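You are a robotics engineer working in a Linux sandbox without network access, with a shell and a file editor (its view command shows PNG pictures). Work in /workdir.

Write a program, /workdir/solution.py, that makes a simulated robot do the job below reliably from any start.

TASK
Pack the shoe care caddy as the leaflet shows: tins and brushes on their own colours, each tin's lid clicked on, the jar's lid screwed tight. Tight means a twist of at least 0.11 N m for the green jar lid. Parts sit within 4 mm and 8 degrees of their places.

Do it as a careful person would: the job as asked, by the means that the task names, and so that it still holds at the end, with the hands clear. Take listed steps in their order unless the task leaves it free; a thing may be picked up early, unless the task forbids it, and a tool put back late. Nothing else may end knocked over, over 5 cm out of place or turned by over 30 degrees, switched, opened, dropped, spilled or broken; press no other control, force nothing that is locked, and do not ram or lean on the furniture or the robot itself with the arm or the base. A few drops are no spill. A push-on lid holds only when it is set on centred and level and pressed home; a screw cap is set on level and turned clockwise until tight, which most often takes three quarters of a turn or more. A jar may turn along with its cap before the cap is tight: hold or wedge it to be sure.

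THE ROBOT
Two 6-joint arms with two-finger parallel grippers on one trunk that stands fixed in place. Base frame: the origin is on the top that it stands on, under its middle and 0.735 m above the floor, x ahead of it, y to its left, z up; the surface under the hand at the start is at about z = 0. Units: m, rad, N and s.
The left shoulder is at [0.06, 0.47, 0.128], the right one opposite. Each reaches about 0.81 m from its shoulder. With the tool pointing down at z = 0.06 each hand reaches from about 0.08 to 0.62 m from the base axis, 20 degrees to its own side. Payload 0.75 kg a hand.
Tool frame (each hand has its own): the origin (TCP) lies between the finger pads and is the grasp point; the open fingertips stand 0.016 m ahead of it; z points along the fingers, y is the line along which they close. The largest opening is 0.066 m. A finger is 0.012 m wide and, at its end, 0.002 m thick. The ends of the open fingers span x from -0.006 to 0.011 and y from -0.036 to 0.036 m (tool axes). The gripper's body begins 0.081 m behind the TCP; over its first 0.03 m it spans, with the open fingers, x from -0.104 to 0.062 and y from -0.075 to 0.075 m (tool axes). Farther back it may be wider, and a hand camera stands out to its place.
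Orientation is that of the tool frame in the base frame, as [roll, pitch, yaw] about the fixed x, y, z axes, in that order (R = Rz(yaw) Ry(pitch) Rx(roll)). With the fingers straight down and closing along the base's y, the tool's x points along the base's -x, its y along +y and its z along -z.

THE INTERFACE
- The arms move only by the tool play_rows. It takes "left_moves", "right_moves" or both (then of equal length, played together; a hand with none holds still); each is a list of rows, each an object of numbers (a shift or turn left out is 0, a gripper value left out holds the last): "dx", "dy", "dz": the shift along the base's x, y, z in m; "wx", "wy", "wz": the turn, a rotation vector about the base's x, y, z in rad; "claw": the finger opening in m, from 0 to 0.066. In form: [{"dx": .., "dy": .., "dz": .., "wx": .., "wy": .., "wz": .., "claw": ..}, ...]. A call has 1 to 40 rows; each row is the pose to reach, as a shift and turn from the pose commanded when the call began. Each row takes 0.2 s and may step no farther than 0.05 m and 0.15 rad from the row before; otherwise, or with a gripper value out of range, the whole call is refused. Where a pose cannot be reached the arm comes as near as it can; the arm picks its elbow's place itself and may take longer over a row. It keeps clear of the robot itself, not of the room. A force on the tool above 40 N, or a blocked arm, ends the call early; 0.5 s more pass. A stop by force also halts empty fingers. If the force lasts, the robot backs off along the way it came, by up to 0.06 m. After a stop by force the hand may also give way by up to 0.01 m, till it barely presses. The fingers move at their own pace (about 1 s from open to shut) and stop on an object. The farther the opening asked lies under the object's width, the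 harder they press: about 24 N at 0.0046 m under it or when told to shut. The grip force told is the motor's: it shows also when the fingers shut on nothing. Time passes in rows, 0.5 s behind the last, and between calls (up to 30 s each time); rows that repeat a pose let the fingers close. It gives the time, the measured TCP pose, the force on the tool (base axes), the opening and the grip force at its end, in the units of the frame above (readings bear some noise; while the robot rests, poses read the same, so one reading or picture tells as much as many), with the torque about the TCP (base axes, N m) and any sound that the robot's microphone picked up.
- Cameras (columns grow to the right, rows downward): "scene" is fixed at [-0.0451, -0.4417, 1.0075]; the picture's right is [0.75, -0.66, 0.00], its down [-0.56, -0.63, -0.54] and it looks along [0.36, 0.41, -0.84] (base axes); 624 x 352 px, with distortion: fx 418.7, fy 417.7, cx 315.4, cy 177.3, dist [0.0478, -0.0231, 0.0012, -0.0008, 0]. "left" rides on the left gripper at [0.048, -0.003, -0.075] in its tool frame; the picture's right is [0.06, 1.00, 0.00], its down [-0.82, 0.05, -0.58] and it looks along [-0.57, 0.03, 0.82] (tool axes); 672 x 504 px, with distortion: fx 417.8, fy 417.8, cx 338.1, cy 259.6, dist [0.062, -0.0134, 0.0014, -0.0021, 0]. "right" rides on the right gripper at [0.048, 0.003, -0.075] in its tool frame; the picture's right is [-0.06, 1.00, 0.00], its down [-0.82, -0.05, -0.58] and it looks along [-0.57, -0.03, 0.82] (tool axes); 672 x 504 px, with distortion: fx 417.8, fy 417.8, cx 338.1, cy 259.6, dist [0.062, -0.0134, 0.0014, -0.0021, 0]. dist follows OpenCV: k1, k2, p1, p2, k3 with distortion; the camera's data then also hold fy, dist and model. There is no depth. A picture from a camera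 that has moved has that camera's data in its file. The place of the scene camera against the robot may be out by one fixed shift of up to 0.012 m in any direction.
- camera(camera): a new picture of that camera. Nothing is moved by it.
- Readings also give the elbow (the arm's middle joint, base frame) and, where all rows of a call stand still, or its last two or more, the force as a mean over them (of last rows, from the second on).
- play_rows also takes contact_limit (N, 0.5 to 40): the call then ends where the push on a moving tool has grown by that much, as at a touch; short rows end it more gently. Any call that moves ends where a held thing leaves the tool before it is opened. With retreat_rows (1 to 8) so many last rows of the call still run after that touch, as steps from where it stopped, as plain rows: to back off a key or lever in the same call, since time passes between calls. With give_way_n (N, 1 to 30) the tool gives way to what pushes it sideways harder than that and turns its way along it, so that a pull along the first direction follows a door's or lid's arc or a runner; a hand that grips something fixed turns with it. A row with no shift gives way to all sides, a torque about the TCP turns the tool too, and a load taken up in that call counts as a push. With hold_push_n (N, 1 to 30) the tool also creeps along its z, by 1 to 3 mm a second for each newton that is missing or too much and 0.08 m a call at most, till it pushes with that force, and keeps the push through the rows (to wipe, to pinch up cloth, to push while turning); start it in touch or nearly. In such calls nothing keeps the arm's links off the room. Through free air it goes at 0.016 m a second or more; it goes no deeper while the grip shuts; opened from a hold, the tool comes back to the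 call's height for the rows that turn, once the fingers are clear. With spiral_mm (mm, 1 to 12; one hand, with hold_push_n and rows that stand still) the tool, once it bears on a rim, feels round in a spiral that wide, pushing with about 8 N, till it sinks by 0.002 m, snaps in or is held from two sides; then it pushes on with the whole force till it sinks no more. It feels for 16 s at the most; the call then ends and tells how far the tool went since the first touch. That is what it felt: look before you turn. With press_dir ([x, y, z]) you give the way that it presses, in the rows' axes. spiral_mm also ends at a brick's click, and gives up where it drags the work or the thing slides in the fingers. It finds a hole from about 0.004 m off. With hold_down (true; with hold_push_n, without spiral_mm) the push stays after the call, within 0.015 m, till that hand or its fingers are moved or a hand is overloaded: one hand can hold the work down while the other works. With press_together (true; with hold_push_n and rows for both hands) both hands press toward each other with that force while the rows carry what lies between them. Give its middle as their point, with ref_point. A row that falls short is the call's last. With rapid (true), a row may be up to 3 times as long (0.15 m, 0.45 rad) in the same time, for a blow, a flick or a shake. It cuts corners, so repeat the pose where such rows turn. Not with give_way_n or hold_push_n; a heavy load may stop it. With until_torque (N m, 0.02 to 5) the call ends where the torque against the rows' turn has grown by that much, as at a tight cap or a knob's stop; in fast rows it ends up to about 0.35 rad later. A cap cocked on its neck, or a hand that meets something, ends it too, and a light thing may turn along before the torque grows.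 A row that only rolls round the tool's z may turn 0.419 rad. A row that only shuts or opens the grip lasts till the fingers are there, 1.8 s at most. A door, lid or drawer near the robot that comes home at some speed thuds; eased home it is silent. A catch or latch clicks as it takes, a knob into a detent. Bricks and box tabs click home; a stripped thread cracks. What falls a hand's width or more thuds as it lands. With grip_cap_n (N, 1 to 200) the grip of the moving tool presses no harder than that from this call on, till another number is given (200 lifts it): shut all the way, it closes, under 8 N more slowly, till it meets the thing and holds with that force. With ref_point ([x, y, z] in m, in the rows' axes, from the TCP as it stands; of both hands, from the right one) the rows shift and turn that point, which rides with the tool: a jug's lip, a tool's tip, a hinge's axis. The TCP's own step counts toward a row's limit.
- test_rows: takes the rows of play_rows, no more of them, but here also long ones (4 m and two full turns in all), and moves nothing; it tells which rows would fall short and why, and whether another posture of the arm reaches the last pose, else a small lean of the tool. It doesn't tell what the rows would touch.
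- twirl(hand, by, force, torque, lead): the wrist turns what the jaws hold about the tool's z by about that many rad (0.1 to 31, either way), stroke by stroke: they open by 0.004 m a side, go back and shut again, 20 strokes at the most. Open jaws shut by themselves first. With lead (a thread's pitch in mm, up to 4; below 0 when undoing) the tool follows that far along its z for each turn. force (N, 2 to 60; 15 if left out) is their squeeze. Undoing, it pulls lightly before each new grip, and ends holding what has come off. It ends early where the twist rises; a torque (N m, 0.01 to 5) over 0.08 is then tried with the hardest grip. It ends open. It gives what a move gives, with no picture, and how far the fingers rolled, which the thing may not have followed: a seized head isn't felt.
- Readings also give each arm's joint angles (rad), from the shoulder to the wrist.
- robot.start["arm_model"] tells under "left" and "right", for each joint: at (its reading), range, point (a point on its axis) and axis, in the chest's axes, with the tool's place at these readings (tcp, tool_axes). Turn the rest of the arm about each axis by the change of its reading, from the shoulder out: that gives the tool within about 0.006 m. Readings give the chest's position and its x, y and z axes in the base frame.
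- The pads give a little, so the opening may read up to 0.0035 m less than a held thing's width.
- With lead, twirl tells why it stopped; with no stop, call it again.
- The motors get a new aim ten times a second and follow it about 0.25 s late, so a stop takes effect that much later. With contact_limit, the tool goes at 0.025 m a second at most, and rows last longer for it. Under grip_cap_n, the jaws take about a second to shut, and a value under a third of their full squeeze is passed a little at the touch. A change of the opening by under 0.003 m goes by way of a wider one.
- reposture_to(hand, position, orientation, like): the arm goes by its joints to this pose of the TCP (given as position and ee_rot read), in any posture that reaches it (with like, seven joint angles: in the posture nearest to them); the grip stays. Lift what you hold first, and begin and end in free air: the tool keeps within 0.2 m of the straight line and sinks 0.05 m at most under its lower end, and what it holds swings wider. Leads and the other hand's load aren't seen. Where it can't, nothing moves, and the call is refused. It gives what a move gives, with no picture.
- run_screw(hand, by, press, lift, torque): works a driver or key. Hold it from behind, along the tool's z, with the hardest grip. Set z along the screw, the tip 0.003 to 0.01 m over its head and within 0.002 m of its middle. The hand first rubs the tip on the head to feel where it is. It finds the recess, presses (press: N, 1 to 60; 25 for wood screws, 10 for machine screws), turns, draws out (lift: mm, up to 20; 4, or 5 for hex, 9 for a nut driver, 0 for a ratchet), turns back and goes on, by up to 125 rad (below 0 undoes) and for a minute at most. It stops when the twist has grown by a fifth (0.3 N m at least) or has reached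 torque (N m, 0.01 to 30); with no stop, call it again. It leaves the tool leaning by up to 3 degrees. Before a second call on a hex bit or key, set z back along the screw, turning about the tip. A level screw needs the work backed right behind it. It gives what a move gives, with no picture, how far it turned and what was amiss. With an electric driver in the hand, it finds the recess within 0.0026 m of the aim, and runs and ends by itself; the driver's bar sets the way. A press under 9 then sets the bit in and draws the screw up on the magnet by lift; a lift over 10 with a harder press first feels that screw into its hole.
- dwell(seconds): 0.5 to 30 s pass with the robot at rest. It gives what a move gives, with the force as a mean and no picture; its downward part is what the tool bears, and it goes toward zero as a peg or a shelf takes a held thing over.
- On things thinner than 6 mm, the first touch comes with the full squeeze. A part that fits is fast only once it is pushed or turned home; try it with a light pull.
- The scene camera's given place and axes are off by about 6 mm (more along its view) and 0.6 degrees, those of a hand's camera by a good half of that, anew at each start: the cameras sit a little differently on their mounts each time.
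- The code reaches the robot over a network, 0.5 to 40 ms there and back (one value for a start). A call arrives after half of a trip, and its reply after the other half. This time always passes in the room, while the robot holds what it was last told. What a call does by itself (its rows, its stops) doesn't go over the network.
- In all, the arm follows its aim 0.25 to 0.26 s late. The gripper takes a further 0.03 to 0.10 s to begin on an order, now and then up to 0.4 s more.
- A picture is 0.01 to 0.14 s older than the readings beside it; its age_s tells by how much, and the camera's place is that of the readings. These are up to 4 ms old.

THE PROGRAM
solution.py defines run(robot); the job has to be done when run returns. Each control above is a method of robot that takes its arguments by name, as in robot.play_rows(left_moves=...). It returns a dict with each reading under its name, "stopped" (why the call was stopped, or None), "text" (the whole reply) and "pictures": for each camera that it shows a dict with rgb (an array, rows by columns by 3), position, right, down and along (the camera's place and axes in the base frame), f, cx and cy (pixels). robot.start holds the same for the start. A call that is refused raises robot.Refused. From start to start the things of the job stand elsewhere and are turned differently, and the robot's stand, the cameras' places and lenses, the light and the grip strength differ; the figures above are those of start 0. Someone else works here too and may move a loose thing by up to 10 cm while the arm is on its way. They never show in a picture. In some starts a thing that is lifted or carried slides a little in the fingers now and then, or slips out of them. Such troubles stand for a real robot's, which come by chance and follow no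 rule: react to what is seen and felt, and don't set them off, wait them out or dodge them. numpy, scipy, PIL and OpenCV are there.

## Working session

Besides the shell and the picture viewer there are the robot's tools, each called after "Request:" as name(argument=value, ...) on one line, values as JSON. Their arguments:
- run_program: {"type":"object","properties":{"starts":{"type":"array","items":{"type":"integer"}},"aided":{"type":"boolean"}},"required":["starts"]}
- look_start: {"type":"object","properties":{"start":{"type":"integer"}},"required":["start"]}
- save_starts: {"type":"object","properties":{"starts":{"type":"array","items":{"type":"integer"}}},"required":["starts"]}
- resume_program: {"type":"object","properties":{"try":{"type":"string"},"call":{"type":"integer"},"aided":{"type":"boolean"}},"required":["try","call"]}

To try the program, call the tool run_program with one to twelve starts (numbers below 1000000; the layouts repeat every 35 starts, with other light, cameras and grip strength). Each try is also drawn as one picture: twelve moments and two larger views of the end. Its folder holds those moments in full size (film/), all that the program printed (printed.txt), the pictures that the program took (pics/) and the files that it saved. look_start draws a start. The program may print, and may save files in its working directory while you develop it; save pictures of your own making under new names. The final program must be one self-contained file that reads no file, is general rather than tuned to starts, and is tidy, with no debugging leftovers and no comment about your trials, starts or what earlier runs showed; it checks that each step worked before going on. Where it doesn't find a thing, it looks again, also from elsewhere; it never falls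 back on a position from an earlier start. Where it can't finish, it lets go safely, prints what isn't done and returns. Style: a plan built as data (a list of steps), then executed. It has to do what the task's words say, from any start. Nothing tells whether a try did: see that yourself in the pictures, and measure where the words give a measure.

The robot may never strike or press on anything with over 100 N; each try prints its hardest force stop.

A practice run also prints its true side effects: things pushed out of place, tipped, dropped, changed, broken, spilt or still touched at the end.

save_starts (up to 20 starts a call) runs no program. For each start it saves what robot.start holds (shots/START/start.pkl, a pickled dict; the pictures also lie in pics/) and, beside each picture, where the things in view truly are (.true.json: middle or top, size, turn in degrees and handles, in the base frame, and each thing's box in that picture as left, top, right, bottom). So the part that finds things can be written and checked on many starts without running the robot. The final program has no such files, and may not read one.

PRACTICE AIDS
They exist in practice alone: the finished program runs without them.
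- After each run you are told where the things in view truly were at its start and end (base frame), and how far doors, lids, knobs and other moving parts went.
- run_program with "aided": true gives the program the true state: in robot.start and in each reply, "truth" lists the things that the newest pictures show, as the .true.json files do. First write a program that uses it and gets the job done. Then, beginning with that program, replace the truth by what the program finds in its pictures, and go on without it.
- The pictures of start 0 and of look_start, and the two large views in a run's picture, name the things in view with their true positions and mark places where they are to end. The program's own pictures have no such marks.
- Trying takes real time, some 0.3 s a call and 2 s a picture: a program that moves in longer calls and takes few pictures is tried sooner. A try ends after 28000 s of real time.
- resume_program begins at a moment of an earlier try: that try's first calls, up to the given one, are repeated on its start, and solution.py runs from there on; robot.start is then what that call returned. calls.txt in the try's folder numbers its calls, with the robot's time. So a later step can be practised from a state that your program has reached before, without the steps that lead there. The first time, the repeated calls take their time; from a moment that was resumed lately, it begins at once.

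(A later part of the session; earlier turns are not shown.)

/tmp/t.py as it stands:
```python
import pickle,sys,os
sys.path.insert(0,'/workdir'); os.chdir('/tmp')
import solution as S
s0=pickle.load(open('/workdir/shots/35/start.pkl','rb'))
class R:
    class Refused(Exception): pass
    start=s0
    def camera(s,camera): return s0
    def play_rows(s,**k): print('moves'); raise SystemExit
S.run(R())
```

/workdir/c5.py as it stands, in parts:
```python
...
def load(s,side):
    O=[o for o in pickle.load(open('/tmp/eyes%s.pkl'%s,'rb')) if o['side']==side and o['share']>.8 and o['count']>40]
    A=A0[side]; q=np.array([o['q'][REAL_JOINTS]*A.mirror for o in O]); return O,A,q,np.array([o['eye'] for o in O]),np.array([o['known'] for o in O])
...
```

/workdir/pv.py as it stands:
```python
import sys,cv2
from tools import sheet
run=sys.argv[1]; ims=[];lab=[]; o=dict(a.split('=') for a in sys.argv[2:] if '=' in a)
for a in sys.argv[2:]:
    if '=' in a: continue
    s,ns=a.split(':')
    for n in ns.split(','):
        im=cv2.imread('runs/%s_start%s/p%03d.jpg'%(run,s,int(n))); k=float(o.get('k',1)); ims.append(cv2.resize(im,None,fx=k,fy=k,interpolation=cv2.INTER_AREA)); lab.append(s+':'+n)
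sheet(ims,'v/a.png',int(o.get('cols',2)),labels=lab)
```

View /workdir/runs/038_start148/film.png

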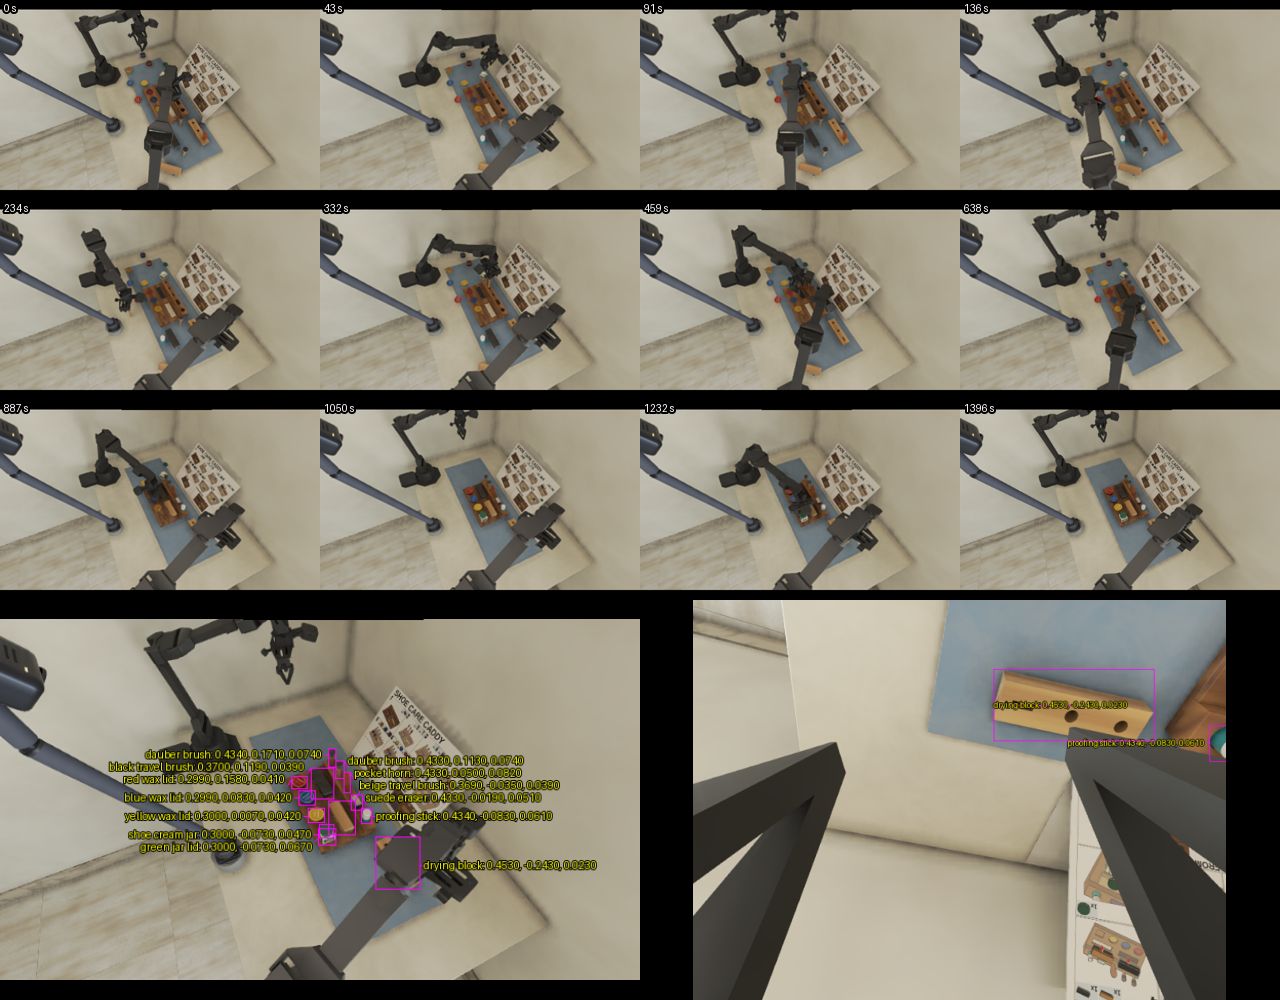

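```bash
cd /workdir && sed -n 278,390p runs/038_start148/notes.txt | grep -v "creep piece" | cut -c1-175; python3 pv.py 038 148:143,144,145,146,156,157 cols=3
```

```text
 398   932 STEP place jar
 398   932 LEG jar left 0.27 from [ 98.7 215.6  10.6] z [-22.7 -10.9 -96.8] to home
 401   944     refit p129 jar cad 0.76 sh 0.94 od 1.26 move [ 0.7  3.2 -2.4 -9.3  2.6  5.1] 
 404   955 at grip [ 0.5 -0.2  0.5  0.8 -0.8 -0.4]
 405   956 closed 43.10 44.00 27.60
 408   968     held p130 jar cad 0.92 sh 0.98 od 1.01 move [ 0.   0.2  0.5  2.9 -1.8 -0.6] 
 410   972     held p131 jar cad 0.84 sh 0.96 od 1.10 move [ 0.  -0.   0.  -0.2 -0.3  0.4] 
 410   972   lower 15.00 miss [ -0.9  -0.6 -14.1   2.2   2.8  -0.8] arm [ 0.9  0.6 -0.9]
 412   975     held p132 jar cad 0.88 sh 0.99 od 1.09 move [-0.   0.2  0.   9.3  0.5 -0.6] 
 412   975   lower 4.00 miss [  1.5   1.6 -11.1   1.1   2.6   5. ] arm [-1.5 -1.6  0. ]
 414   979     held p133 jar cad 0.90 sh 0.98 od 1.15 move [-0.   0.1  0.   5.2  0.6  0.4] 
 414   979   lower 4.00 miss [ 0.3 -0.3 -9.5 -1.9  3.1  0.7] arm [-0.3  0.3  0. ]
 416   983     held p134 jar cad 0.85 sh 0.98 od 1.07 move [-0.   0.   0.   0.4  0.4 -0.3] 
 416   983   lower 4.00 miss [  0.4   1.1 -11.7   6.    2.9  -1.1] arm [-0.4 -1.1  0. ]
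 418   987     held p135 jar cad 0.92 sh 0.98 od 1.13 move [-0.   0.1 -0.   6.6  0.9  0.1] 
 418   987   lower 4.00 miss [ 1.7  0.7 -9.4  1.8 -5.7 -1.8] arm [-1.7 -0.7  0. ]
 420   990     held p136 jar cad 0.93 sh 0.96 od 1.17 move [ 0.   0.1  0.1  1.2 -0.2 -0. ] 
 420   990   lower 4.00 miss [-0.1 -0.9 -2.4 -0.4 -1.2 -0.8] arm [0.1 0.9 0. ]
 422   992     held p137 jar cad 0.93 sh 0.97 od 1.16 move [ 0.   0.1  0.   2.2 -0.6  0.2] 
 422   992   down [-0.6 -0.6 -0.6  1.2  2.2 -1.3]
 425   998     refit p138 jar cad 0.90 sh 0.93 od 1.13 move [ 0.2 -0.2 -0.4 -2.4  2.7 -4.4] 
 425   998 STEP place jar lid
 425   998 LEG jar lid left 0.67 from [170.7 336.8   7.7] z [-10.5   6.3 -99.2] to home
 427  1004     refit p139 jar lid cad 0.00 sh 0.80 od 2.75 move [ 1.2  1.1 -0.   0.   0.2 -7.2] 
 430  1014 at grip [ 1.3 -0.   0.9 -0.2  1.2 -2.4]
 431  1016 closed 40.00 41.00 28.40
 434  1028     held p140 jar lid cad 0.94 sh 0.83 od 1.51 move [ 0.4 -1.5 -0.7 20.8  5.4  1.7] 
 436  1032     held p141 jar lid cad 0.96 sh 0.83 od 1.82 move [ 0.1 -0.1 -0.1  2.  -0.9  2.9] 
 436  1032   lower 12.50 miss [  0.9  -1.4 -11.5  -6.    1.1   0. ] arm [-1.   1.4 -0.8]
 438  1036     held p142 jar lid cad 0.93 sh 0.85 od 1.95 move [-0.  -0.  -0.  -0.7 -0.4  3. ] 
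 438  1036   lower 1.50 miss [ 0.1 -0.1 -3.5  6.5  4.   0. ] arm [-0.1  0.1  0. ]
 440  1038     held p143 jar lid cad 0.94 sh 0.73 od 2.41 move [ -0.1   0.1   0.6 -96.6 -27.9   0.9] 
 440  1038   down [  0.3  -0.   -0.7 111.2  35.8   0. ]
 443  1044     refit p144 jar lid cad 0.94 sh 0.73 od 2.39 move [ -0.    0.2  -0.8 124.5  35.2   1.2] 
 443  1044 STEP screw jar lid
 447  1059     refit p145 jar lid cad 0.98 sh 0.75 od 2.46 move [  0.1  -0.5  -0.4  16.6 -10.2   0.5] 
 450  1069 at grip [-0.2 -0.4 -0.4 -3.3  2.1 -1.1]
 469  1115 twisted None 2.59 0.000 39.80 [ -57.7 -115.5   79.9]
 472  1120     refit p146 jar lid cad 0.62 sh 0.81 od 2.62 move [-8.7  2.2  8.2 13.7 29.1 55.8] 
 476  1130 TROUBLE jar lid is not tight
 486  1153     review p147 first dauber cad 0.90 sh 0.91 od -0.04 move [-1.9 -0.  -0.7  2.4 23.4 -0.4] 
 486  1153     review p148 second dauber cad 0.91 sh 0.81 od -0.19 move [-1.   0.4  0.1  5.2 11.1  1.8] 
 486  1153     review p149 horn cad 0.91 sh 0.87 od -0.02 move [ 0.5  0.2 -0.4  5.3 -4.7  2.5] 
 486  1153     review p150 eraser cad 0.90 sh 0.90 od -0.12 move [ 0.3  0.  -0.  -5.1 -3.4 -0.5] 
 486  1153     review p151 stick cad 0.90 sh 0.94 od -0.11 move [ -0.3  -0.5  -1.  -10.7   3.    1.6] 
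 486  1153     review p152 black brush cad 0.91 sh 0.87 od -0.72 move [  0.7  -0.6  -1.   -0.9 -11.7   2.1] 
 486  1153     review p153 beige brush cad 0.90 sh 0.96 od -0.05 move [-0.1 -0.3 -0.1 -1.5  8.7  3.4] 
 486  1153     review p154 jar cad 0.88 sh 0.44 od -1.39 move [-0.1  1.9 -2.  27.3 29.4 -2. ] 
 486  1153     review p155 red lid cad 0.94 sh 0.90 od 0.35 move [-0.7  1.2 -1.4 -0.1  3.6  3.6] 
 486  1153     review p156 blue lid cad 0.94 sh 0.90 od -0.22 move [ 0.1  0.3 -0.1 -3.  -3.   1.4] 
 486  1153     review p157 yellow lid cad 0.88 sh 0.90 od 0.05 move [  1.1  -0.1   0.1  -5.3 -12.2  -4.4] 
 486  1153 STEP place jar
 490  1163 LEG jar left 0.26 from [ -66.9 -112.7   30.8] z [  4.  -25.5 -96.6] to home
 493  1176     refit p158 jar cad 0.90 sh 0.71 od 1.58 move [-0.2  0.5  2.   9.6 -0.1 -5.8] 
 496  1185 at grip [ 0.  -1.  -0.2 -4.2 -1.9 -3.5]
 497  1187 closed 43.10 44.00 28.00
 500  1192     held p159 jar cad 0.88 sh 0.62 od 0.58 move [-0.1  0.6  1.4 23.   3.  -1.8] 
 502  1196     held p160 jar cad 0.84 sh 0.58 od 0.74 move [-0.  -0.1 -0.1  0.3  0.3 -1. ] 
 502  1196   lower 15.00 miss [  1.6   0.2 -14.4  -0.2   0.1   1.1] arm [-1.5 -0.1 -0.4]
 504  1200     held p161 jar cad 0.86 sh 0.58 od 0.54 move [-0.1  1.1  0.3 41.3  6.2  1.4] 
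 504  1200   lower 4.00 miss [  2.1   1.6 -11.2 -29.   -6.1  -4.6] arm [-2.1 -1.6  0. ]
 506  1204     held p162 jar cad 0.85 sh 0.59 od 0.55 move [-0.  -0.2 -0.1  0.1  0.6 -0.8] 
 506  1204   lower 4.00 miss [  0.3   2.3 -10.1  14.7   1.   -5.7] arm [-0.3 -2.3  0. ]
 508  1208     held p163 jar cad 0.92 sh 0.48 od 0.50 move [-0.1  1.3  0.5 45.   3.5  2.9] 
 508  1208   lower 4.00 miss [  2.6   0.3 -11.3 -30.5  -3.3  -3.7] arm [-2.6 -0.3  0. ]
 510  1212     held p164 jar cad 0.93 sh 0.65 od 0.50 move [  0.    0.1   0.6 -43.  -23.3   4.9] 
 510  1212   lower 4.00 miss [ -0.3   0.2 -10.4  53.5  24.5  -2.7] arm [ 0.3 -0.2  0. ]
 512  1216     held p165 jar cad 0.83 sh 0.53 od 0.43 move [-0.1 -0.4 -0.8 44.5 23.8 -5.9] 
 512  1216   lower 15.00 miss [ -1.3  -2.2 -16.4 -43.2 -24.3   7.8] arm [1.4 2.6 2.2]
 514  1220     held p166 jar cad 0.82 sh 0.46 od 0.44 move [-0.1  0.2  0.1 -1.6  1.  -2.1] 
 514  1220   lower 15.00 miss [ -1.2  -1.8 -15.4   1.3  -0.7   0.9] arm [1.3 1.7 0.3]
 516  1224     held p167 jar cad 0.88 sh 0.55 od 0.55 move [  0.1  -1.2  -0.1 -67.5  -6.7  -8.8] 
 516  1224   lower 4.00 miss [ -0.5   3.7 -10.1  84.6   5.9   9.3] arm [ 0.5 -3.7  0. ]
 518  1228     held p168 jar cad 0.86 sh 0.64 od 0.47 move [-0.2  0.6  0.2 14.8 14.9  0.4] 
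 518  1228   lower 15.00 miss [ -1.   -0.5 -21.6  -8.5  -7.4   5.6] arm [ 1.2 -0.1  6.4]
 520  1232     held p169 jar cad 0.85 sh 0.64 od 0.49 move [-0.1  0.8  0.5 10.5  2.6 -0.1] 
 520  1232   lower 4.00 miss [  0.9   0.9 -12.    8.2  -4.9  -1.6] arm [-0.9 -0.9  0. ]
 522  1236     held p170 jar cad 0.89 sh 0.63 od 0.53 move [0.  0.2 0.1 5.2 0.9 0.5] 
 522  1236   lower 4.00 miss [  1.6   1.4 -12.1  15.6  -2.1  -3.8] arm [-1.6 -1.4  0. ]
 524  1240     held p171 jar cad 0.88 sh 0.50 od 0.51 move [ 0.1 -0.3 -0.5 12.2 -5.7  4.2] 
 524  1240   lower 4.00 miss [  0.4   0.7 -11.4   6.4   5.3  -3.8] arm [-0.4 -0.7  0. ]
 526  1244     held p172 jar cad 0.85 sh 0.64 od 0.59 move [-0.   0.5  0.5  0.5  5.5 -1.4] 
 526  1244   lower 4.00 miss [  0.6   0.4 -11.7  17.8  -7.   -1.9] arm [-0.6 -0.4  0. ]
 528  1248     held p173 jar cad 0.96 sh 0.65 od 0.60 move [-0.3 -0.1 -0.1 -1.1  7.6 -6.1] 
 528  1248   lower 4.00 miss [  0.8  -2.7  -4.2   2.8 -11.   10.3] arm [-0.8  2.7  0. ]
 530  1250     held p174 jar cad 0.96 sh 0.62 od 0.59 move [ 0.1 -0.2 -0.1 -1.7 -1.3  0.2] 
 530  1250   down [ 0.  -1.  -2.7 13.1 -6.7  3.6]
 532  1252     held p175 jar cad 0.96 sh 0.62 od 0.48 move [-0.   0.2  0.1  1.5  0.2 -0. ] 
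 532  1252   down [ 0.  -0.8 -2.9 18.  -1.6 -0.3]
 535  1258     refit p176 jar cad 0.79 sh 0.71 od 1.53 move [-0.5  0.1 -1.4 31.3  4.2  3.1] 
 535  1258 STEP place jar lid
 540  1273 STEP screw jar lid
 542  1278     refit p177 jar lid cad 0.93 sh 0.77 od 2.32 move [ 0.1  0.6 -0.8 20.6  5.4  1.1] 
 545  1288 at grip [ 0.3  0.4 -0.7 -2.  -4.   2.6]
```

View /workdir/v/a.png

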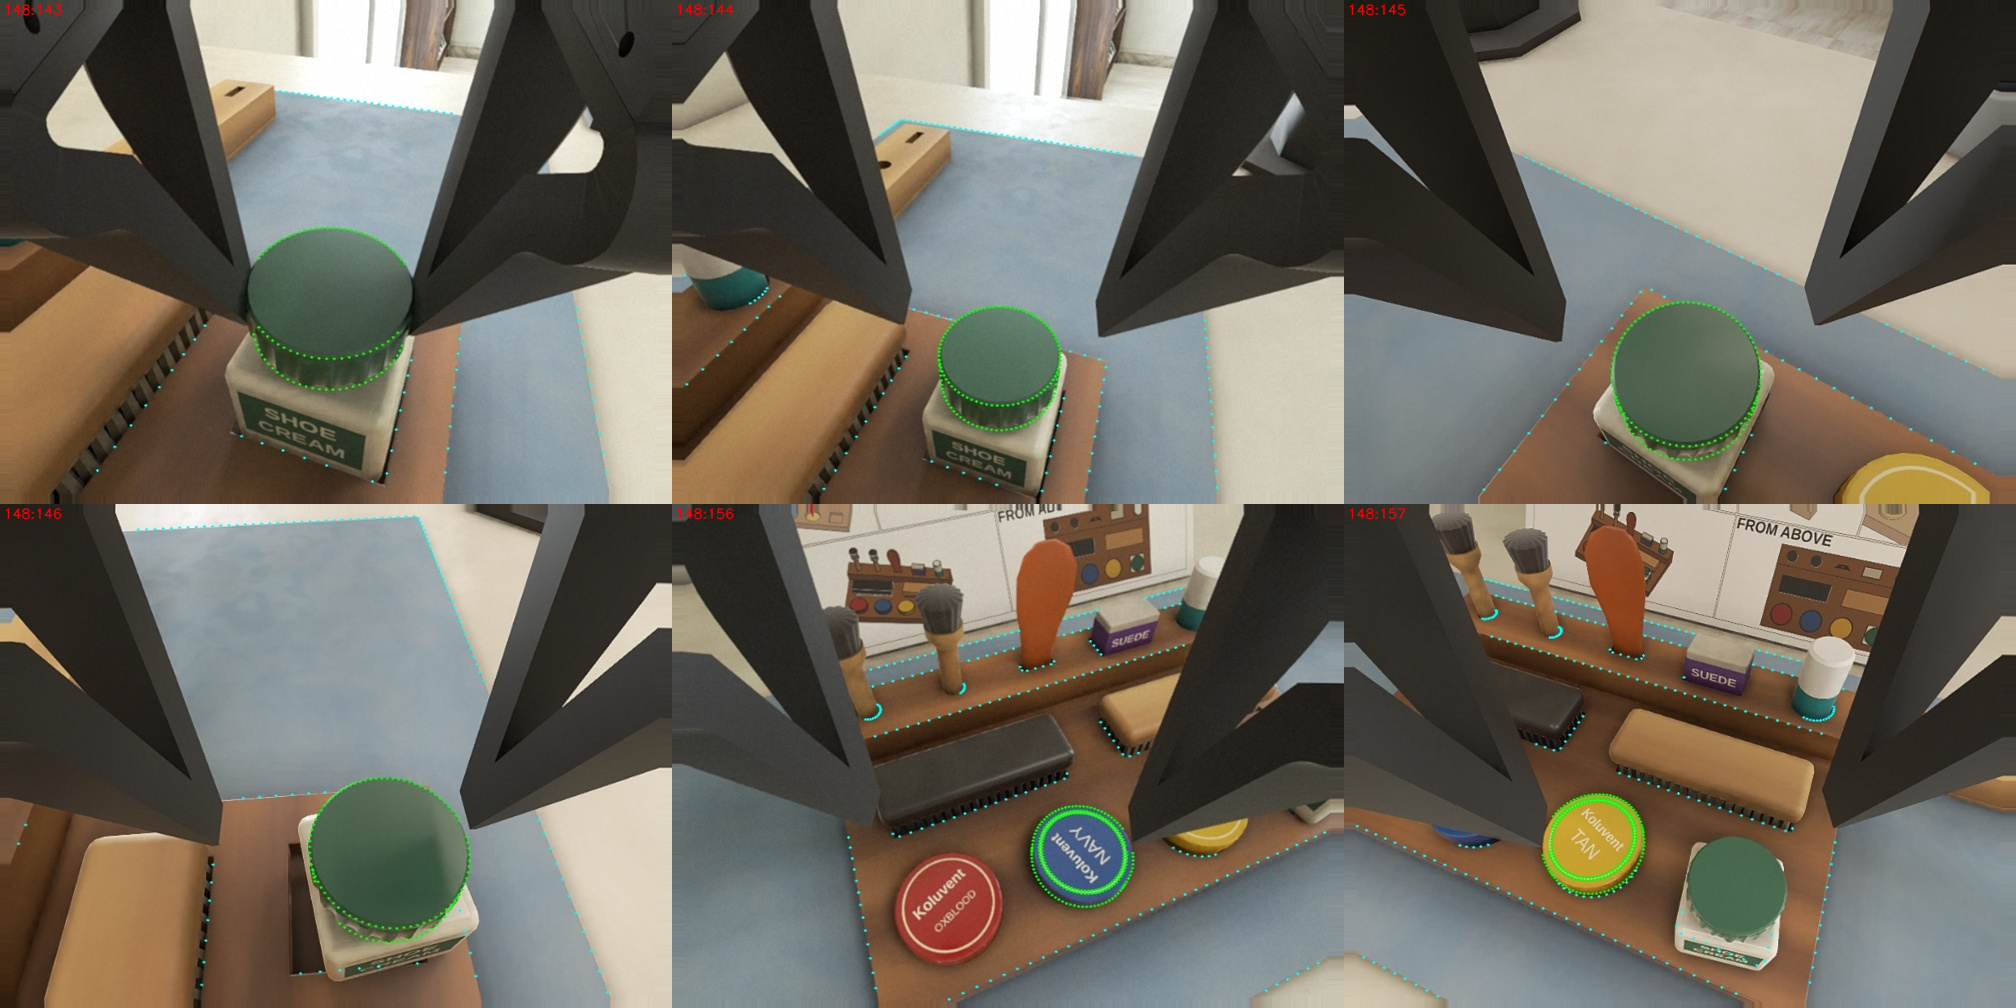

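```bash
cd /workdir && cat > /tmp/lg.py <<'E'
import pickle,sys,numpy as np
np.set_printoptions(linewidth=220,suppress=True,precision=1)
f=open(sys.argv[1]+'/log.pkl','rb'); a,b=int(sys.argv[2]),int(sys.argv[3]); side=sys.argv[4]; n=0
while True:
    try: name,kw,r=pickle.load(f)
    except EOFError: break
    n+=1
    if a<=n<=b and name!='camera':
        mv=kw.get(side+'_moves')
        print(n,name,len(mv) if mv else None,{k:v for k,v in kw.items() if 'moves' not in k},'claw',mv and mv[-1].get('claw'),'t %.1f'%r['t'],'pos',np.array(r[side+'_position'])*1e3,'F',np.array(r[side+'_ft_force']),'M',np.array(r[side+'_moment'])*100,'op %.1f'%(r[side+'_opening']*1e3),'gf',r[side+'_grip_force'],r.get('heard') or '')
E
python3 /tmp/lg.py runs/038_start148 448 473 right; echo; python3 /tmp/lg.py runs/037_start145 124 146 right; sed -n '/def glide/,/^$/p' src/g_cell.py
```

```text
448 play_rows 9 {} claw None t 1061.8 pos [299.9 -72.6 105.8] F [3.5 6.8 0.4] M [-9. -4.  4.] op 57.1 gf 0.1 
449 play_rows 15 {} claw None t 1065.4 pos [295.8 -74.3  83.3] F [-3.  -3.7 -3.4] M [ 16. -25.   1.] op 57.1 gf 0.0 
450 play_rows 15 {} claw None t 1069.0 pos [298.  -73.5  85. ] F [-0.6 -1.1 -1.6] M [ 2. -1.  0.] op 57.1 gf 0.1 
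451 play_rows 2 {'grip_cap_n': 12} claw 0.0 t 1071.0 pos [298.9 -73.5  85.1] F [3.2 5.3 0.2] M [-23.   5.   7.] op 40.0 gf 10.6 
452 play_rows 8 {'until_torque': 0.16800000000000004} claw None t 1073.9 pos [297.9 -73.7  85.2] F [3.9 5.3 2. ] M [-24.   6.   4.] op 40.0 gf 10.5 
453 play_rows 8 {'until_torque': 0.16800000000000004} claw None t 1076.0 pos [298.2 -73.9  84.9] F [ 8.1 11.3  6.9] M [-32.  19.   3.] op 40.0 gf 11.0 
454 play_rows 8 {'until_torque': 0.16800000000000004} claw None t 1078.6 pos [298.4 -74.7  84.7] F [3.1 5.  1.6] M [-11.  -5.   0.] op 40.0 gf 10.7 
455 play_rows 8 {'until_torque': 0.16800000000000004} claw None t 1080.7 pos [298.5 -74.6  84.6] F [1.5 2.3 3.1] M [-25.  27.   0.] op 40.0 gf 10.5 
456 play_rows 8 {'until_torque': 0.16800000000000004} claw None t 1082.8 pos [298.7 -73.8  83.9] F [ 0.2  0.7 -0.1] M [14.  9.  1.] op 40.3 gf 10.5 
457 play_rows 8 {'until_torque': 0.16800000000000004} claw None t 1086.2 pos [298.4 -73.8  83.8] F [-3.1 -5.8 -0.2] M [24.  4. -4.] op 40.3 gf 10.7 
458 play_rows 8 {'until_torque': 0.16800000000000004} claw None t 1089.1 pos [298.2 -73.8  83.8] F [ -7.5 -11.    1. ] M [25.  2.  2.] op 40.3 gf 10.2 
459 play_rows 8 {'until_torque': 0.16800000000000004} claw None t 1091.6 pos [297.8 -73.3  84. ] F [-5.6 -7.3  1.2] M [16.  9.  1.] op 40.3 gf 10.9 
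460 play_rows 8 {'until_torque': 0.16800000000000004} claw None t 1094.2 pos [298.1 -73.2  84.1] F [-7.7 -9.4  0.9] M [18.  5.  0.] op 40.3 gf 11.0 
461 play_rows 8 {'until_torque': 0.16800000000000004} claw None t 1096.3 pos [298.6 -73.2  84.2] F [ -9.8 -11.5   0.6] M [32. 12. -1.] op 40.3 gf 10.2 
462 play_rows 8 {'until_torque': 0.16800000000000004} claw None t 1098.5 pos [299.5 -73.2  84.3] F [-6.8 -5.4  1.3] M [31. 17.  1.] op 40.3 gf 10.5 
463 play_rows 8 {'until_torque': 0.16800000000000004} claw None t 1101.0 pos [300.4 -74.   84.7] F [-5.3 -4.1  0.9] M [-12.  18.  -5.] op 40.0 gf 11.2 
464 play_rows 8 {'until_torque': 0.16800000000000004} claw None t 1103.9 pos [301.4 -74.1  84.4] F [ -7.9 -11.2  -0.2] M [25. -3. -4.] op 40.0 gf 9.6 
465 play_rows 8 {'until_torque': 0.16800000000000004} claw None t 1106.1 pos [299.2 -73.   82.8] F [-7.7 -6.9  0.8] M [  9. -16.   0.] op 39.8 gf 9.5 
466 play_rows 8 {'until_torque': 0.16800000000000004} claw None t 1108.2 pos [299.2 -73.1  82.5] F [-1.8 -0.2  5.4] M [-12.  16.   2.] op 39.8 gf 9.9 
467 play_rows 8 {'until_torque': 0.16800000000000004} claw None t 1110.3 pos [299.3 -73.5  82.4] F [-5.6 -5.8  3. ] M [22. -4.  2.] op 39.8 gf 9.7 
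468 play_rows 8 {'until_torque': 0.16800000000000004} claw None t 1112.9 pos [299.3 -73.9  82.1] F [-7.3 -8.2  3.6] M [ 22.  -7. -10.] op 39.8 gf 11.3 
469 play_rows 7 {'until_torque': 0.16800000000000004} claw None t 1115.2 pos [298.9 -73.7  81.2] F [-8.5 -9.2  1.5] M [ 30. -10.  -5.] op 39.8 gf 11.2 
470 play_rows 2 {'grip_cap_n': 200} claw 0.057 t 1117.0 pos [299.  -73.6  81.2] F [1.  1.9 0.1] M [-25.   7.  -2.] op 56.6 gf 0.1 
471 play_rows 13 {} claw None t 1120.1 pos [300.8 -76.1 115.5] F [2.3 4.  1.2] M [-15.  22.  -2.] op 56.6 gf 0.1 
473 play_rows 19 {} claw 0.066 t 1125.1 pos [206.5 -82.9 199.2] F [-3.6 -8.  -6.2] M [ 27. -13.  -4.] op 65.8 gf 0.0 

124 play_rows 15 {} claw None t 339.8 pos [ 305.2 -125.8   80.3] F [-2.3 -4.1 -3. ] M [28. -6.  1.] op 56.9 gf 0.0 
125 play_rows 2 {'grip_cap_n': 12} claw 0.0 t 342.1 pos [ 306.  -126.    80.7] F [-2.  -4.4 -0.3] M [24. -6.  2.] op 40.6 gf 9.8 
126 play_rows 8 {'until_torque': 0.16800000000000004} claw None t 344.2 pos [ 306.  -126.1   80.7] F [4.  4.6 0. ] M [ 3. 10. -1.] op 40.6 gf 9.3 
127 play_rows 8 {'until_torque': 0.16800000000000004} claw None t 346.4 pos [ 305.5 -125.9   81. ] F [2.7 4.1 0.1] M [ 3. 10. -1.] op 40.6 gf 9.8 
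128 play_rows 8 {'until_torque': 0.16800000000000004} claw None t 348.9 pos [ 305.  -125.5   81.3] F [-0.6 -3.5  0. ] M [ 37. -12.   3.] op 40.6 gf 9.9 
129 play_rows 8 {'until_torque': 0.16800000000000004} claw None t 351.4 pos [ 305.1 -125.5   80.8] F [-2.9 -6.1 -0.1] M [ 37. -12.   5.] op 40.6 gf 9.7 
130 play_rows 8 {'until_torque': 0.16800000000000004} claw None t 353.5 pos [ 306.2 -125.2   80.3] F [-2.7 -3.7 -0.2] M [24. -5.  3.] op 40.6 gf 9.7 
131 play_rows 8 {'until_torque': 0.16800000000000004} claw None t 356.9 pos [ 306.6 -124.4   81. ] F [ 0.8 -0.5  1.4] M [16. -4.  1.] op 40.6 gf 10.0 
132 play_rows 8 {'until_torque': 0.16800000000000004} claw None t 359.4 pos [ 306.5 -125.3   79.8] F [3.7 5.3 1.5] M [-12.  23.  -2.] op 40.6 gf 9.5 
133 play_rows 8 {'until_torque': 0.16800000000000004} claw None t 361.9 pos [ 306.6 -126.3   80.1] F [-1.3 -2.7 -0.1] M [32. -7.  5.] op 40.6 gf 9.9 
134 play_rows 8 {'until_torque': 0.16800000000000004} claw None t 364.8 pos [ 306.5 -125.4   79.9] F [-1.5 -2.3  0.2] M [ 19. -31.   6.] op 40.6 gf 10.0 
135 play_rows 8 {'until_torque': 0.16800000000000004} claw None t 367.3 pos [ 306.2 -126.4   80.2] F [ 1.8 -0.5  0.1] M [-24.   4.   4.] op 40.6 gf 9.8 
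136 play_rows 8 {'until_torque': 0.16800000000000004} claw None t 369.5 pos [ 306.1 -125.2   80.2] F [-1.2 -6.9  0.1] M [ 20. -22.   7.] op 40.2 gf 9.4 
137 play_rows 8 {'until_torque': 0.16800000000000004} claw None t 371.6 pos [ 305.8 -125.    80.2] F [-1.5 -8.3  0.3] M [ 28. -11.   0.] op 40.2 gf 9.8 
138 play_rows 8 {'until_torque': 0.16800000000000004} claw None t 374.9 pos [ 305.2 -124.6   79.3] F [-1.4 -6.7  0. ] M [ 12. -18.  10.] op 39.8 gf 10.0 
139 play_rows 8 {'until_torque': 0.16800000000000004} claw None t 377.5 pos [ 305.9 -125.    78. ] F [4.2 1.  0.6] M [24. -4. 12.] op 39.8 gf 9.1 
140 play_rows 8 {'until_torque': 0.16800000000000004} claw None t 380.9 pos [ 303.3 -123.8   79.1] F [-1.8 -5.1 -0.2] M [27. -5.  2.] op 39.8 gf 9.7 
141 play_rows 8 {'until_torque': 0.16800000000000004} claw None t 384.7 pos [ 303.4 -121.8   78.3] F [2.6 7.4 1.3] M [ 8. 20. 10.] op 39.0 gf 10.3 
142 play_rows 8 {'until_torque': 0.16800000000000004} claw None t 387.7 pos [ 305.2 -123.8   84.2] F [-2.1  5.7  6.7] M [-8.  6. 18.] op 34.3 gf 9.4 
143 play_rows 2 {'grip_cap_n': 200} claw 0.057 t 389.0 pos [ 309.1 -127.3   84.3] F [-1.3 -1.8  2. ] M [25. -5.  4.] op 57.3 gf 0.0 
144 play_rows 13 {} claw None t 392.1 pos [ 309.7 -130.3  121.6] F [ 0.6  2.3 -0.9] M [-7.  6.  2.] op 57.3 gf 0.0 
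146 play_rows 24 {} claw 0.057 t 397.7 pos [ 309.1 -127.8  120.7] F [-4.7 -7.  -1. ] M [ 4.  3. -2.] op 57.3 gf 0.0 
    def glide(self, arm, tool, step=6 * MM, **options):
        """Moves the tool along a straight line, as far as the arm reaches."""
        path = arm.line(arm.tool(), tool, step)
        path = path[np.logical_and.accumulate(np.isfinite(path).all(1))]
        stopped = len(path) and arm.follow(path, **options)
        if stopped:
            raise Trouble(stopped)
```

```bash
cd /workdir && ./final.sh && OMP_NUM_THREADS=1 python3 /tmp/t.py; grep -nE "note|DEV|pickle|open\(|truth|import |sleep" solution.py; cat src/a_math.py src/c00_paints.py src/c1_room.py | cut -c1-160
```

```text
unused ['_', '__init__', 'click', 'run', 'screw']
undefined []
lines 2296 longest 134 False False
moves
7:from contextlib import suppress
8:from itertools import product
10:import cv2
11:import numpy as np
12:from scipy.linalg import block_diag
13:from scipy.ndimage import gaussian_filter
14:from scipy.sparse.csgraph import dijkstra
15:from scipy.spatial import ConvexHull
16:from scipy.spatial.distance import cdist
17:from scipy.spatial.transform import Rotation
"""Packs the shoe care caddy.

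The hand cameras find the caddy and the loose things by fitting models of their shapes to edges and colours.
Every picture that shows the caddy also corrects the arm's readings, so all poses are kept in the caddy's frame.
PLAN, at the end, lists the steps. Each is checked by sight, sound or torque, and tried anew if it did not work.
"""
from contextlib import suppress
from itertools import product

import cv2
import numpy as np
from scipy.linalg import block_diag
from scipy.ndimage import gaussian_filter
from scipy.sparse.csgraph import dijkstra
from scipy.spatial import ConvexHull
from scipy.spatial.distance import cdist
from scipy.spatial.transform import Rotation

MM = 0.001
DEG = np.pi / 180
X, Y, Z = np.eye(3)


# ---------------------------------------------------------------- poses

def spin(vector):
    """Rotation matrices of rotation vectors."""
    vector = np.asarray(vector, float)
    return Rotation.from_rotvec(vector.reshape(-1, 3)).as_matrix().reshape(vector.shape + (3,))


def unspin(matrix):
    """Rotation vectors of rotation matrices."""
    return Rotation.from_matrix(matrix.reshape(-1, 3, 3)).as_rotvec().reshape(matrix.shape[:-1])


def about(axis, angle):
    return spin(np.multiply.outer(angle, axis))


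def pose(place=(0, 0, 0), axes=np.eye(3)):
    place, axes = np.asarray(place, float), np.asarray(axes)
    frame = np.zeros(np.broadcast_shapes(place.shape[:-1], axes.shape[:-2]) + (4, 4))
    frame[..., :3, :3], frame[..., :3, 3], frame[..., 3, 3] = axes, place, 1
    return frame


def at(frame):
    return frame[..., :3, 3]


def axes_of(frame):
    return frame[..., :3, :3]


def inverse(frame):
    back = np.swapaxes(axes_of(frame), -1, -2)
    return pose(-np.einsum('...ij,...j->...i', back, at(frame)), back)


def carry(frame, points):
    """Points given in a frame (or in many), seen from outside it."""
    return points @ np.swapaxes(axes_of(frame), -1, -2) + at(frame)[..., None, :]


def nudge(frame, twist):
    """The frame shifted by twist[:3] and turned about its own origin by twist[3:]."""
    twist = np.asarray(twist, float)
    return pose(at(frame) + twist[..., :3], spin(twist[..., 3:]) @ axes_of(frame))


def twist_between(start, end):
    turn = axes_of(end) @ np.swapaxes(axes_of(start), -1, -2)
    return np.concatenate([at(end) - at(start), unspin(turn)], -1)


def shifted(frame, shift):
    return pose(at(frame) + shift, axes_of(frame))


def size(vector):
    return np.linalg.norm(vector, axis=-1)


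def unit(vector):
    vector = np.asarray(vector, float)
    return vector / (size(vector)[..., None] + 1e-12)


def tool_axes(yaw=0.0, pitch=0.0, roll=0.0):
    """Fingers down, leaning by pitch toward the heading yaw, where the hand camera also looks."""
    return about(Z, yaw) @ about(-Y, pitch) @ about(X, roll) @ np.diag([-1.0, 1.0, -1.0])
# ---------------------------------------------------------------- paints

GLINT = (205, 200, 190)

# Colour, scatter of its brightness, depth of its shadows, gloss and scatter of its hue.
PAINTS = {
    'any': ((185, 172, 148), 0.15, 0.45, 0.02, 0.08),
    'table': ((216, 203, 173), 0.08, 0.1, 0.008, 0.015),
    'mat': ((138, 149, 148), 0.06, 0.1, 0.001, 0.015),
    'wood': ((163, 112, 71), 0.08, 0.14, 0.003, 0.015),
    'hole': ((58, 35, 16), 0.27, 0.13, 0.001, 0.02),
    'red': ((162, 62, 50), 0.1, 0.15, 0.012, 0.035),
    'blue': ((65, 88, 125), 0.1, 0.17, 0.02, 0.025),
    'yellow': ((212, 165, 52), 0.1, 0.12, 0.015, 0.03),
    'black': ((82, 77, 67), 0.3, 0.1, 0.01, 0.015),
    'cream': ((206, 189, 151), 0.06, 0.08, 0.008, 0.015),
    'red wax': ((112, 66, 53), 0.08, 0.04, 0.006, 0.02),
    'blue wax': ((75, 72, 75), 0.08, 0.04, 0.006, 0.02),
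    'yellow wax': ((187, 125, 62), 0.08, 0.04, 0.008, 0.02),
    'white': ((218, 206, 177), 0.1, 0.25, 0.008, 0.028),
    'green': ((72, 102, 70), 0.1, 0.12, 0.005, 0.035),
    'label': ((70, 88, 64), 0.22, 0.08, 0.05, 0.02),
    'teal': ((48, 108, 97), 0.3, 0.06, 0.004, 0.025),
    'purple': ((92, 60, 104), 0.3, 0.14, 0.012, 0.035),
    'grey': ((208, 194, 164), 0.1, 0.35, 0.005, 0.018),
    'beech': ((195, 149, 91), 0.08, 0.14, 0.004, 0.027),
    'bristle': ((88, 76, 62), 0.15, 0.1, 0.008, 0.015),
    'orange': ((188, 100, 50), 0.09, 0.08, 0.015, 0.035),
    'soot': ((28, 26, 21), 0.35, 0.15, 0.001, 0.02),
    'tufts': ((190, 177, 140), 0.06, 0.15, 0.004, 0.02),
    'tan': ((100, 86, 58), 0.4, 0.15, 0.004, 0.025),
}
# ---------------------------------------------------------------- keeping clear

def finger_section(back):
    """Corners of a finger's cross-section, so many mm back from its tip; y counts from the jaw's face."""
    return np.array([[x, y, 16.7 - back] for x in (-2.3 - 0.35 * back, 7.9 + 0.2 * back)
                     for y in (0.5 + 0.1 * back, 2.2 + 0.45 * back)])


def finger_balls(back):
    low, high = finger_section(back)[[0, 3]]
    radius = 0.57 * (high - low)[1]
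    return [[x, (low + high)[1] / 2, low[2], radius] for x in np.linspace(low[0] + radius / 2, high[0] - radius / 2, 3)]


FINGER = [np.vstack([finger_section(0), finger_section(52)]) * MM,
          np.vstack([finger_section(50)] + [slab(z, 56, 25, x=1.5, y=17.5) for z in (-46, -56)]) * MM]
FINGER_BALLS = np.vstack([finger_balls(back) for back in (0.5, 4, 8, 13, 20, 29, 40, 52)]
                         + [[[-13, 19, -50, 16], [16, 19, -50, 16], [-6, 19, -68, 16], [8, 19, -68, 16]]]) * MM
PALM_BALLS = np.array([[x, y, -90, 23] for x in (-12, 10) for y in range(-63, 64, 21)]
                      + [[48, 0, -85, 23], [-13, 0, -115, 38], [-62, 0, -124, 28], [-92, 0, -114, 36],
                         [0, 0, -155, 40], [0, 0, -200, 44]]) * MM
ARM_RADII = np.r_[[0.056] * 4, [0.045] * 5]
ROOMY = 0.03
GUARD = [(0.113, -0.065), (0.084, -0.01)]


def fingers(tool, opening):
    """Corners of the convex pieces of both fingers."""
    return [carry(tool, (corners + Y * opening / 2) * [1, side, 1]) for corners in FINGER for side in (1, -1)]


def hand_balls(opening):
    finger = FINGER_BALLS + [0, opening / 2, 0, 0]
    return np.vstack([finger, finger * [1, -1, 1, 1], PALM_BALLS])


def body_balls(arm, q, hand):
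    """Centres (pose, ball, xyz) and radii of the balls that wrap an arm and the given ones at its tool."""
    q = np.atleast_2d(q) + arm.model.offsets
    tool, elbow, wrist = chain(q)
    corner = about(Z, q[:, 0]) @ about(Y, q[:, 1]) @ Z * UPPER_ARM[2]
    links = [0.6 * corner, 0.8 * corner, corner, elbow] + list(np.linspace(elbow, wrist, 7)[1:-1])
    centres = np.concatenate([carry(tool, hand[:, :3]), np.stack(links, 1)], 1) + arm.model.base
    return centres.astype(np.float32), np.r_[hand[:, 3], ARM_RADII].astype(np.float32)


def gaps_to(bodies, centres, radii):
    """For each pose and each body (a shape and its pose): the room left to the balls, up to ROOMY."""
    gaps = np.full((len(centres), len(bodies)), ROOMY)
    low, high = (np.moveaxis(centres + side * (radii[:, None] + ROOMY), -1, 0).copy() for side in (-1, 1))
    least, most = low.min((1, 2)), high.max((1, 2))
    for index, (shape, frame) in enumerate(bodies):
        middle = frame[:3, :3] @ shape.middle + frame[:3, 3]
        if (np.maximum(middle - most, least - middle) > shape.reach).any():
            continue
        back = inverse(frame)
        for part in shape.solids:
            corners = carry(frame, part.corners)
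            start, end = corners.min(0), corners.max(0)
            if (start > most).any() or (end < least).any():
                continue
            near = low[2] < end[2]
            for axis in (0, 1):
                near &= (low[axis] < end[axis]) & (high[axis] > start[axis])
            poses, which = np.nonzero(near)
            if len(poses):
                np.minimum.at(gaps[:, index], poses, part.height(carry(back, centres[poses, which])) - radii[which])
    return gaps


def gap_between(centres, radii, other_centres, other_radii):
    """For each pose: the room left to one set of balls that stands still."""
    gaps = np.full(len(centres), ROOMY)
    middle = other_centres.mean(0)
    reach = (size(other_centres - middle) + other_radii).max() + ROOMY
    poses, which = np.nonzero(size(centres - middle) - radii < reach)
    if len(poses):
        apart = (cdist(centres[poses, which], other_centres) - other_radii).min(1) - radii[which]
        np.minimum.at(gaps, poses, apart)
    return gaps


def guard_gap(q, hand):
    """For each pose: the room left before the robot bars the hand from its pedestal, which it does by its readings."""
    centres = carry(chain(np.atleast_2d(q))[0], hand[:, :3])
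    gaps = [np.maximum(size(centres[..., :2]) - radius, centres[..., 2] - top) for radius, top in GUARD]
    return (np.min(gaps, 0) - hand[:, 3]).min(1).clip(None, ROOMY)


def strain(arm, q):
    """How ill a posture suits fine work: near a joint's end, a straight elbow or a straight wrist; inf if barred."""
    room = np.minimum(q - arm.limits[:, 0], arm.limits[:, 1] - q).min(-1)
    margins = np.stack([room - 0.03, q[..., 2] - STRETCHED - 0.1, q[..., 4] - 0.2], -1)
    cost = (np.maximum(1 - margins / [0.15, 0.33, 0.5], 0) ** 2).sum(-1) + 0.25 * q[..., 3] ** 2
    return np.where((margins > 0).all(-1), cost, np.inf)


def stride(first, second):
    """Roughly how far the hand or any corner of it travels between two postures."""
    return size((second - first) * LEVERS)


def through(stops, step):
    """Joint angles along straight runs between stops, without the first."""
    return np.vstack([np.linspace(start, end, int(stride(start, end) / step) + 2)[1:]
                      for start, end in zip(stops, stops[1:]) if (start != end).any()] or [stops[-1]])


def foot_height(arm, tool):
    """How high the lowest corner of the held thing is at these poses of the tool."""
    frame, corners = tool @ arm.grip, arm.held.shape.corners
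    return frame[..., 2, 3] + (frame[..., 2, :3] @ corners[::len(corners) // 60 + 1].T).min(-1)


def effort(arm, first, second):
    """What a straight run between postures costs: its length, and more the higher a held thing is carried."""
    height = foot_height(arm, arm.tool(np.linspace(first, second, 5))) if arm.held else np.zeros(1)
    return (0.005 + stride(first, second)) * (1 + (height / 0.06) ** 2).mean(0)


def cheapest(costs):
    """The stops on the cheapest way from a graph's last node but one to its last; none if there is no way."""
    before, order = dijkstra(costs, indices=len(costs) - 2, return_predecessors=True)[1], [-1]
    while before[order[0]] >= 0:
        order.insert(0, before[order[0]])
    return order[1:-1]
```

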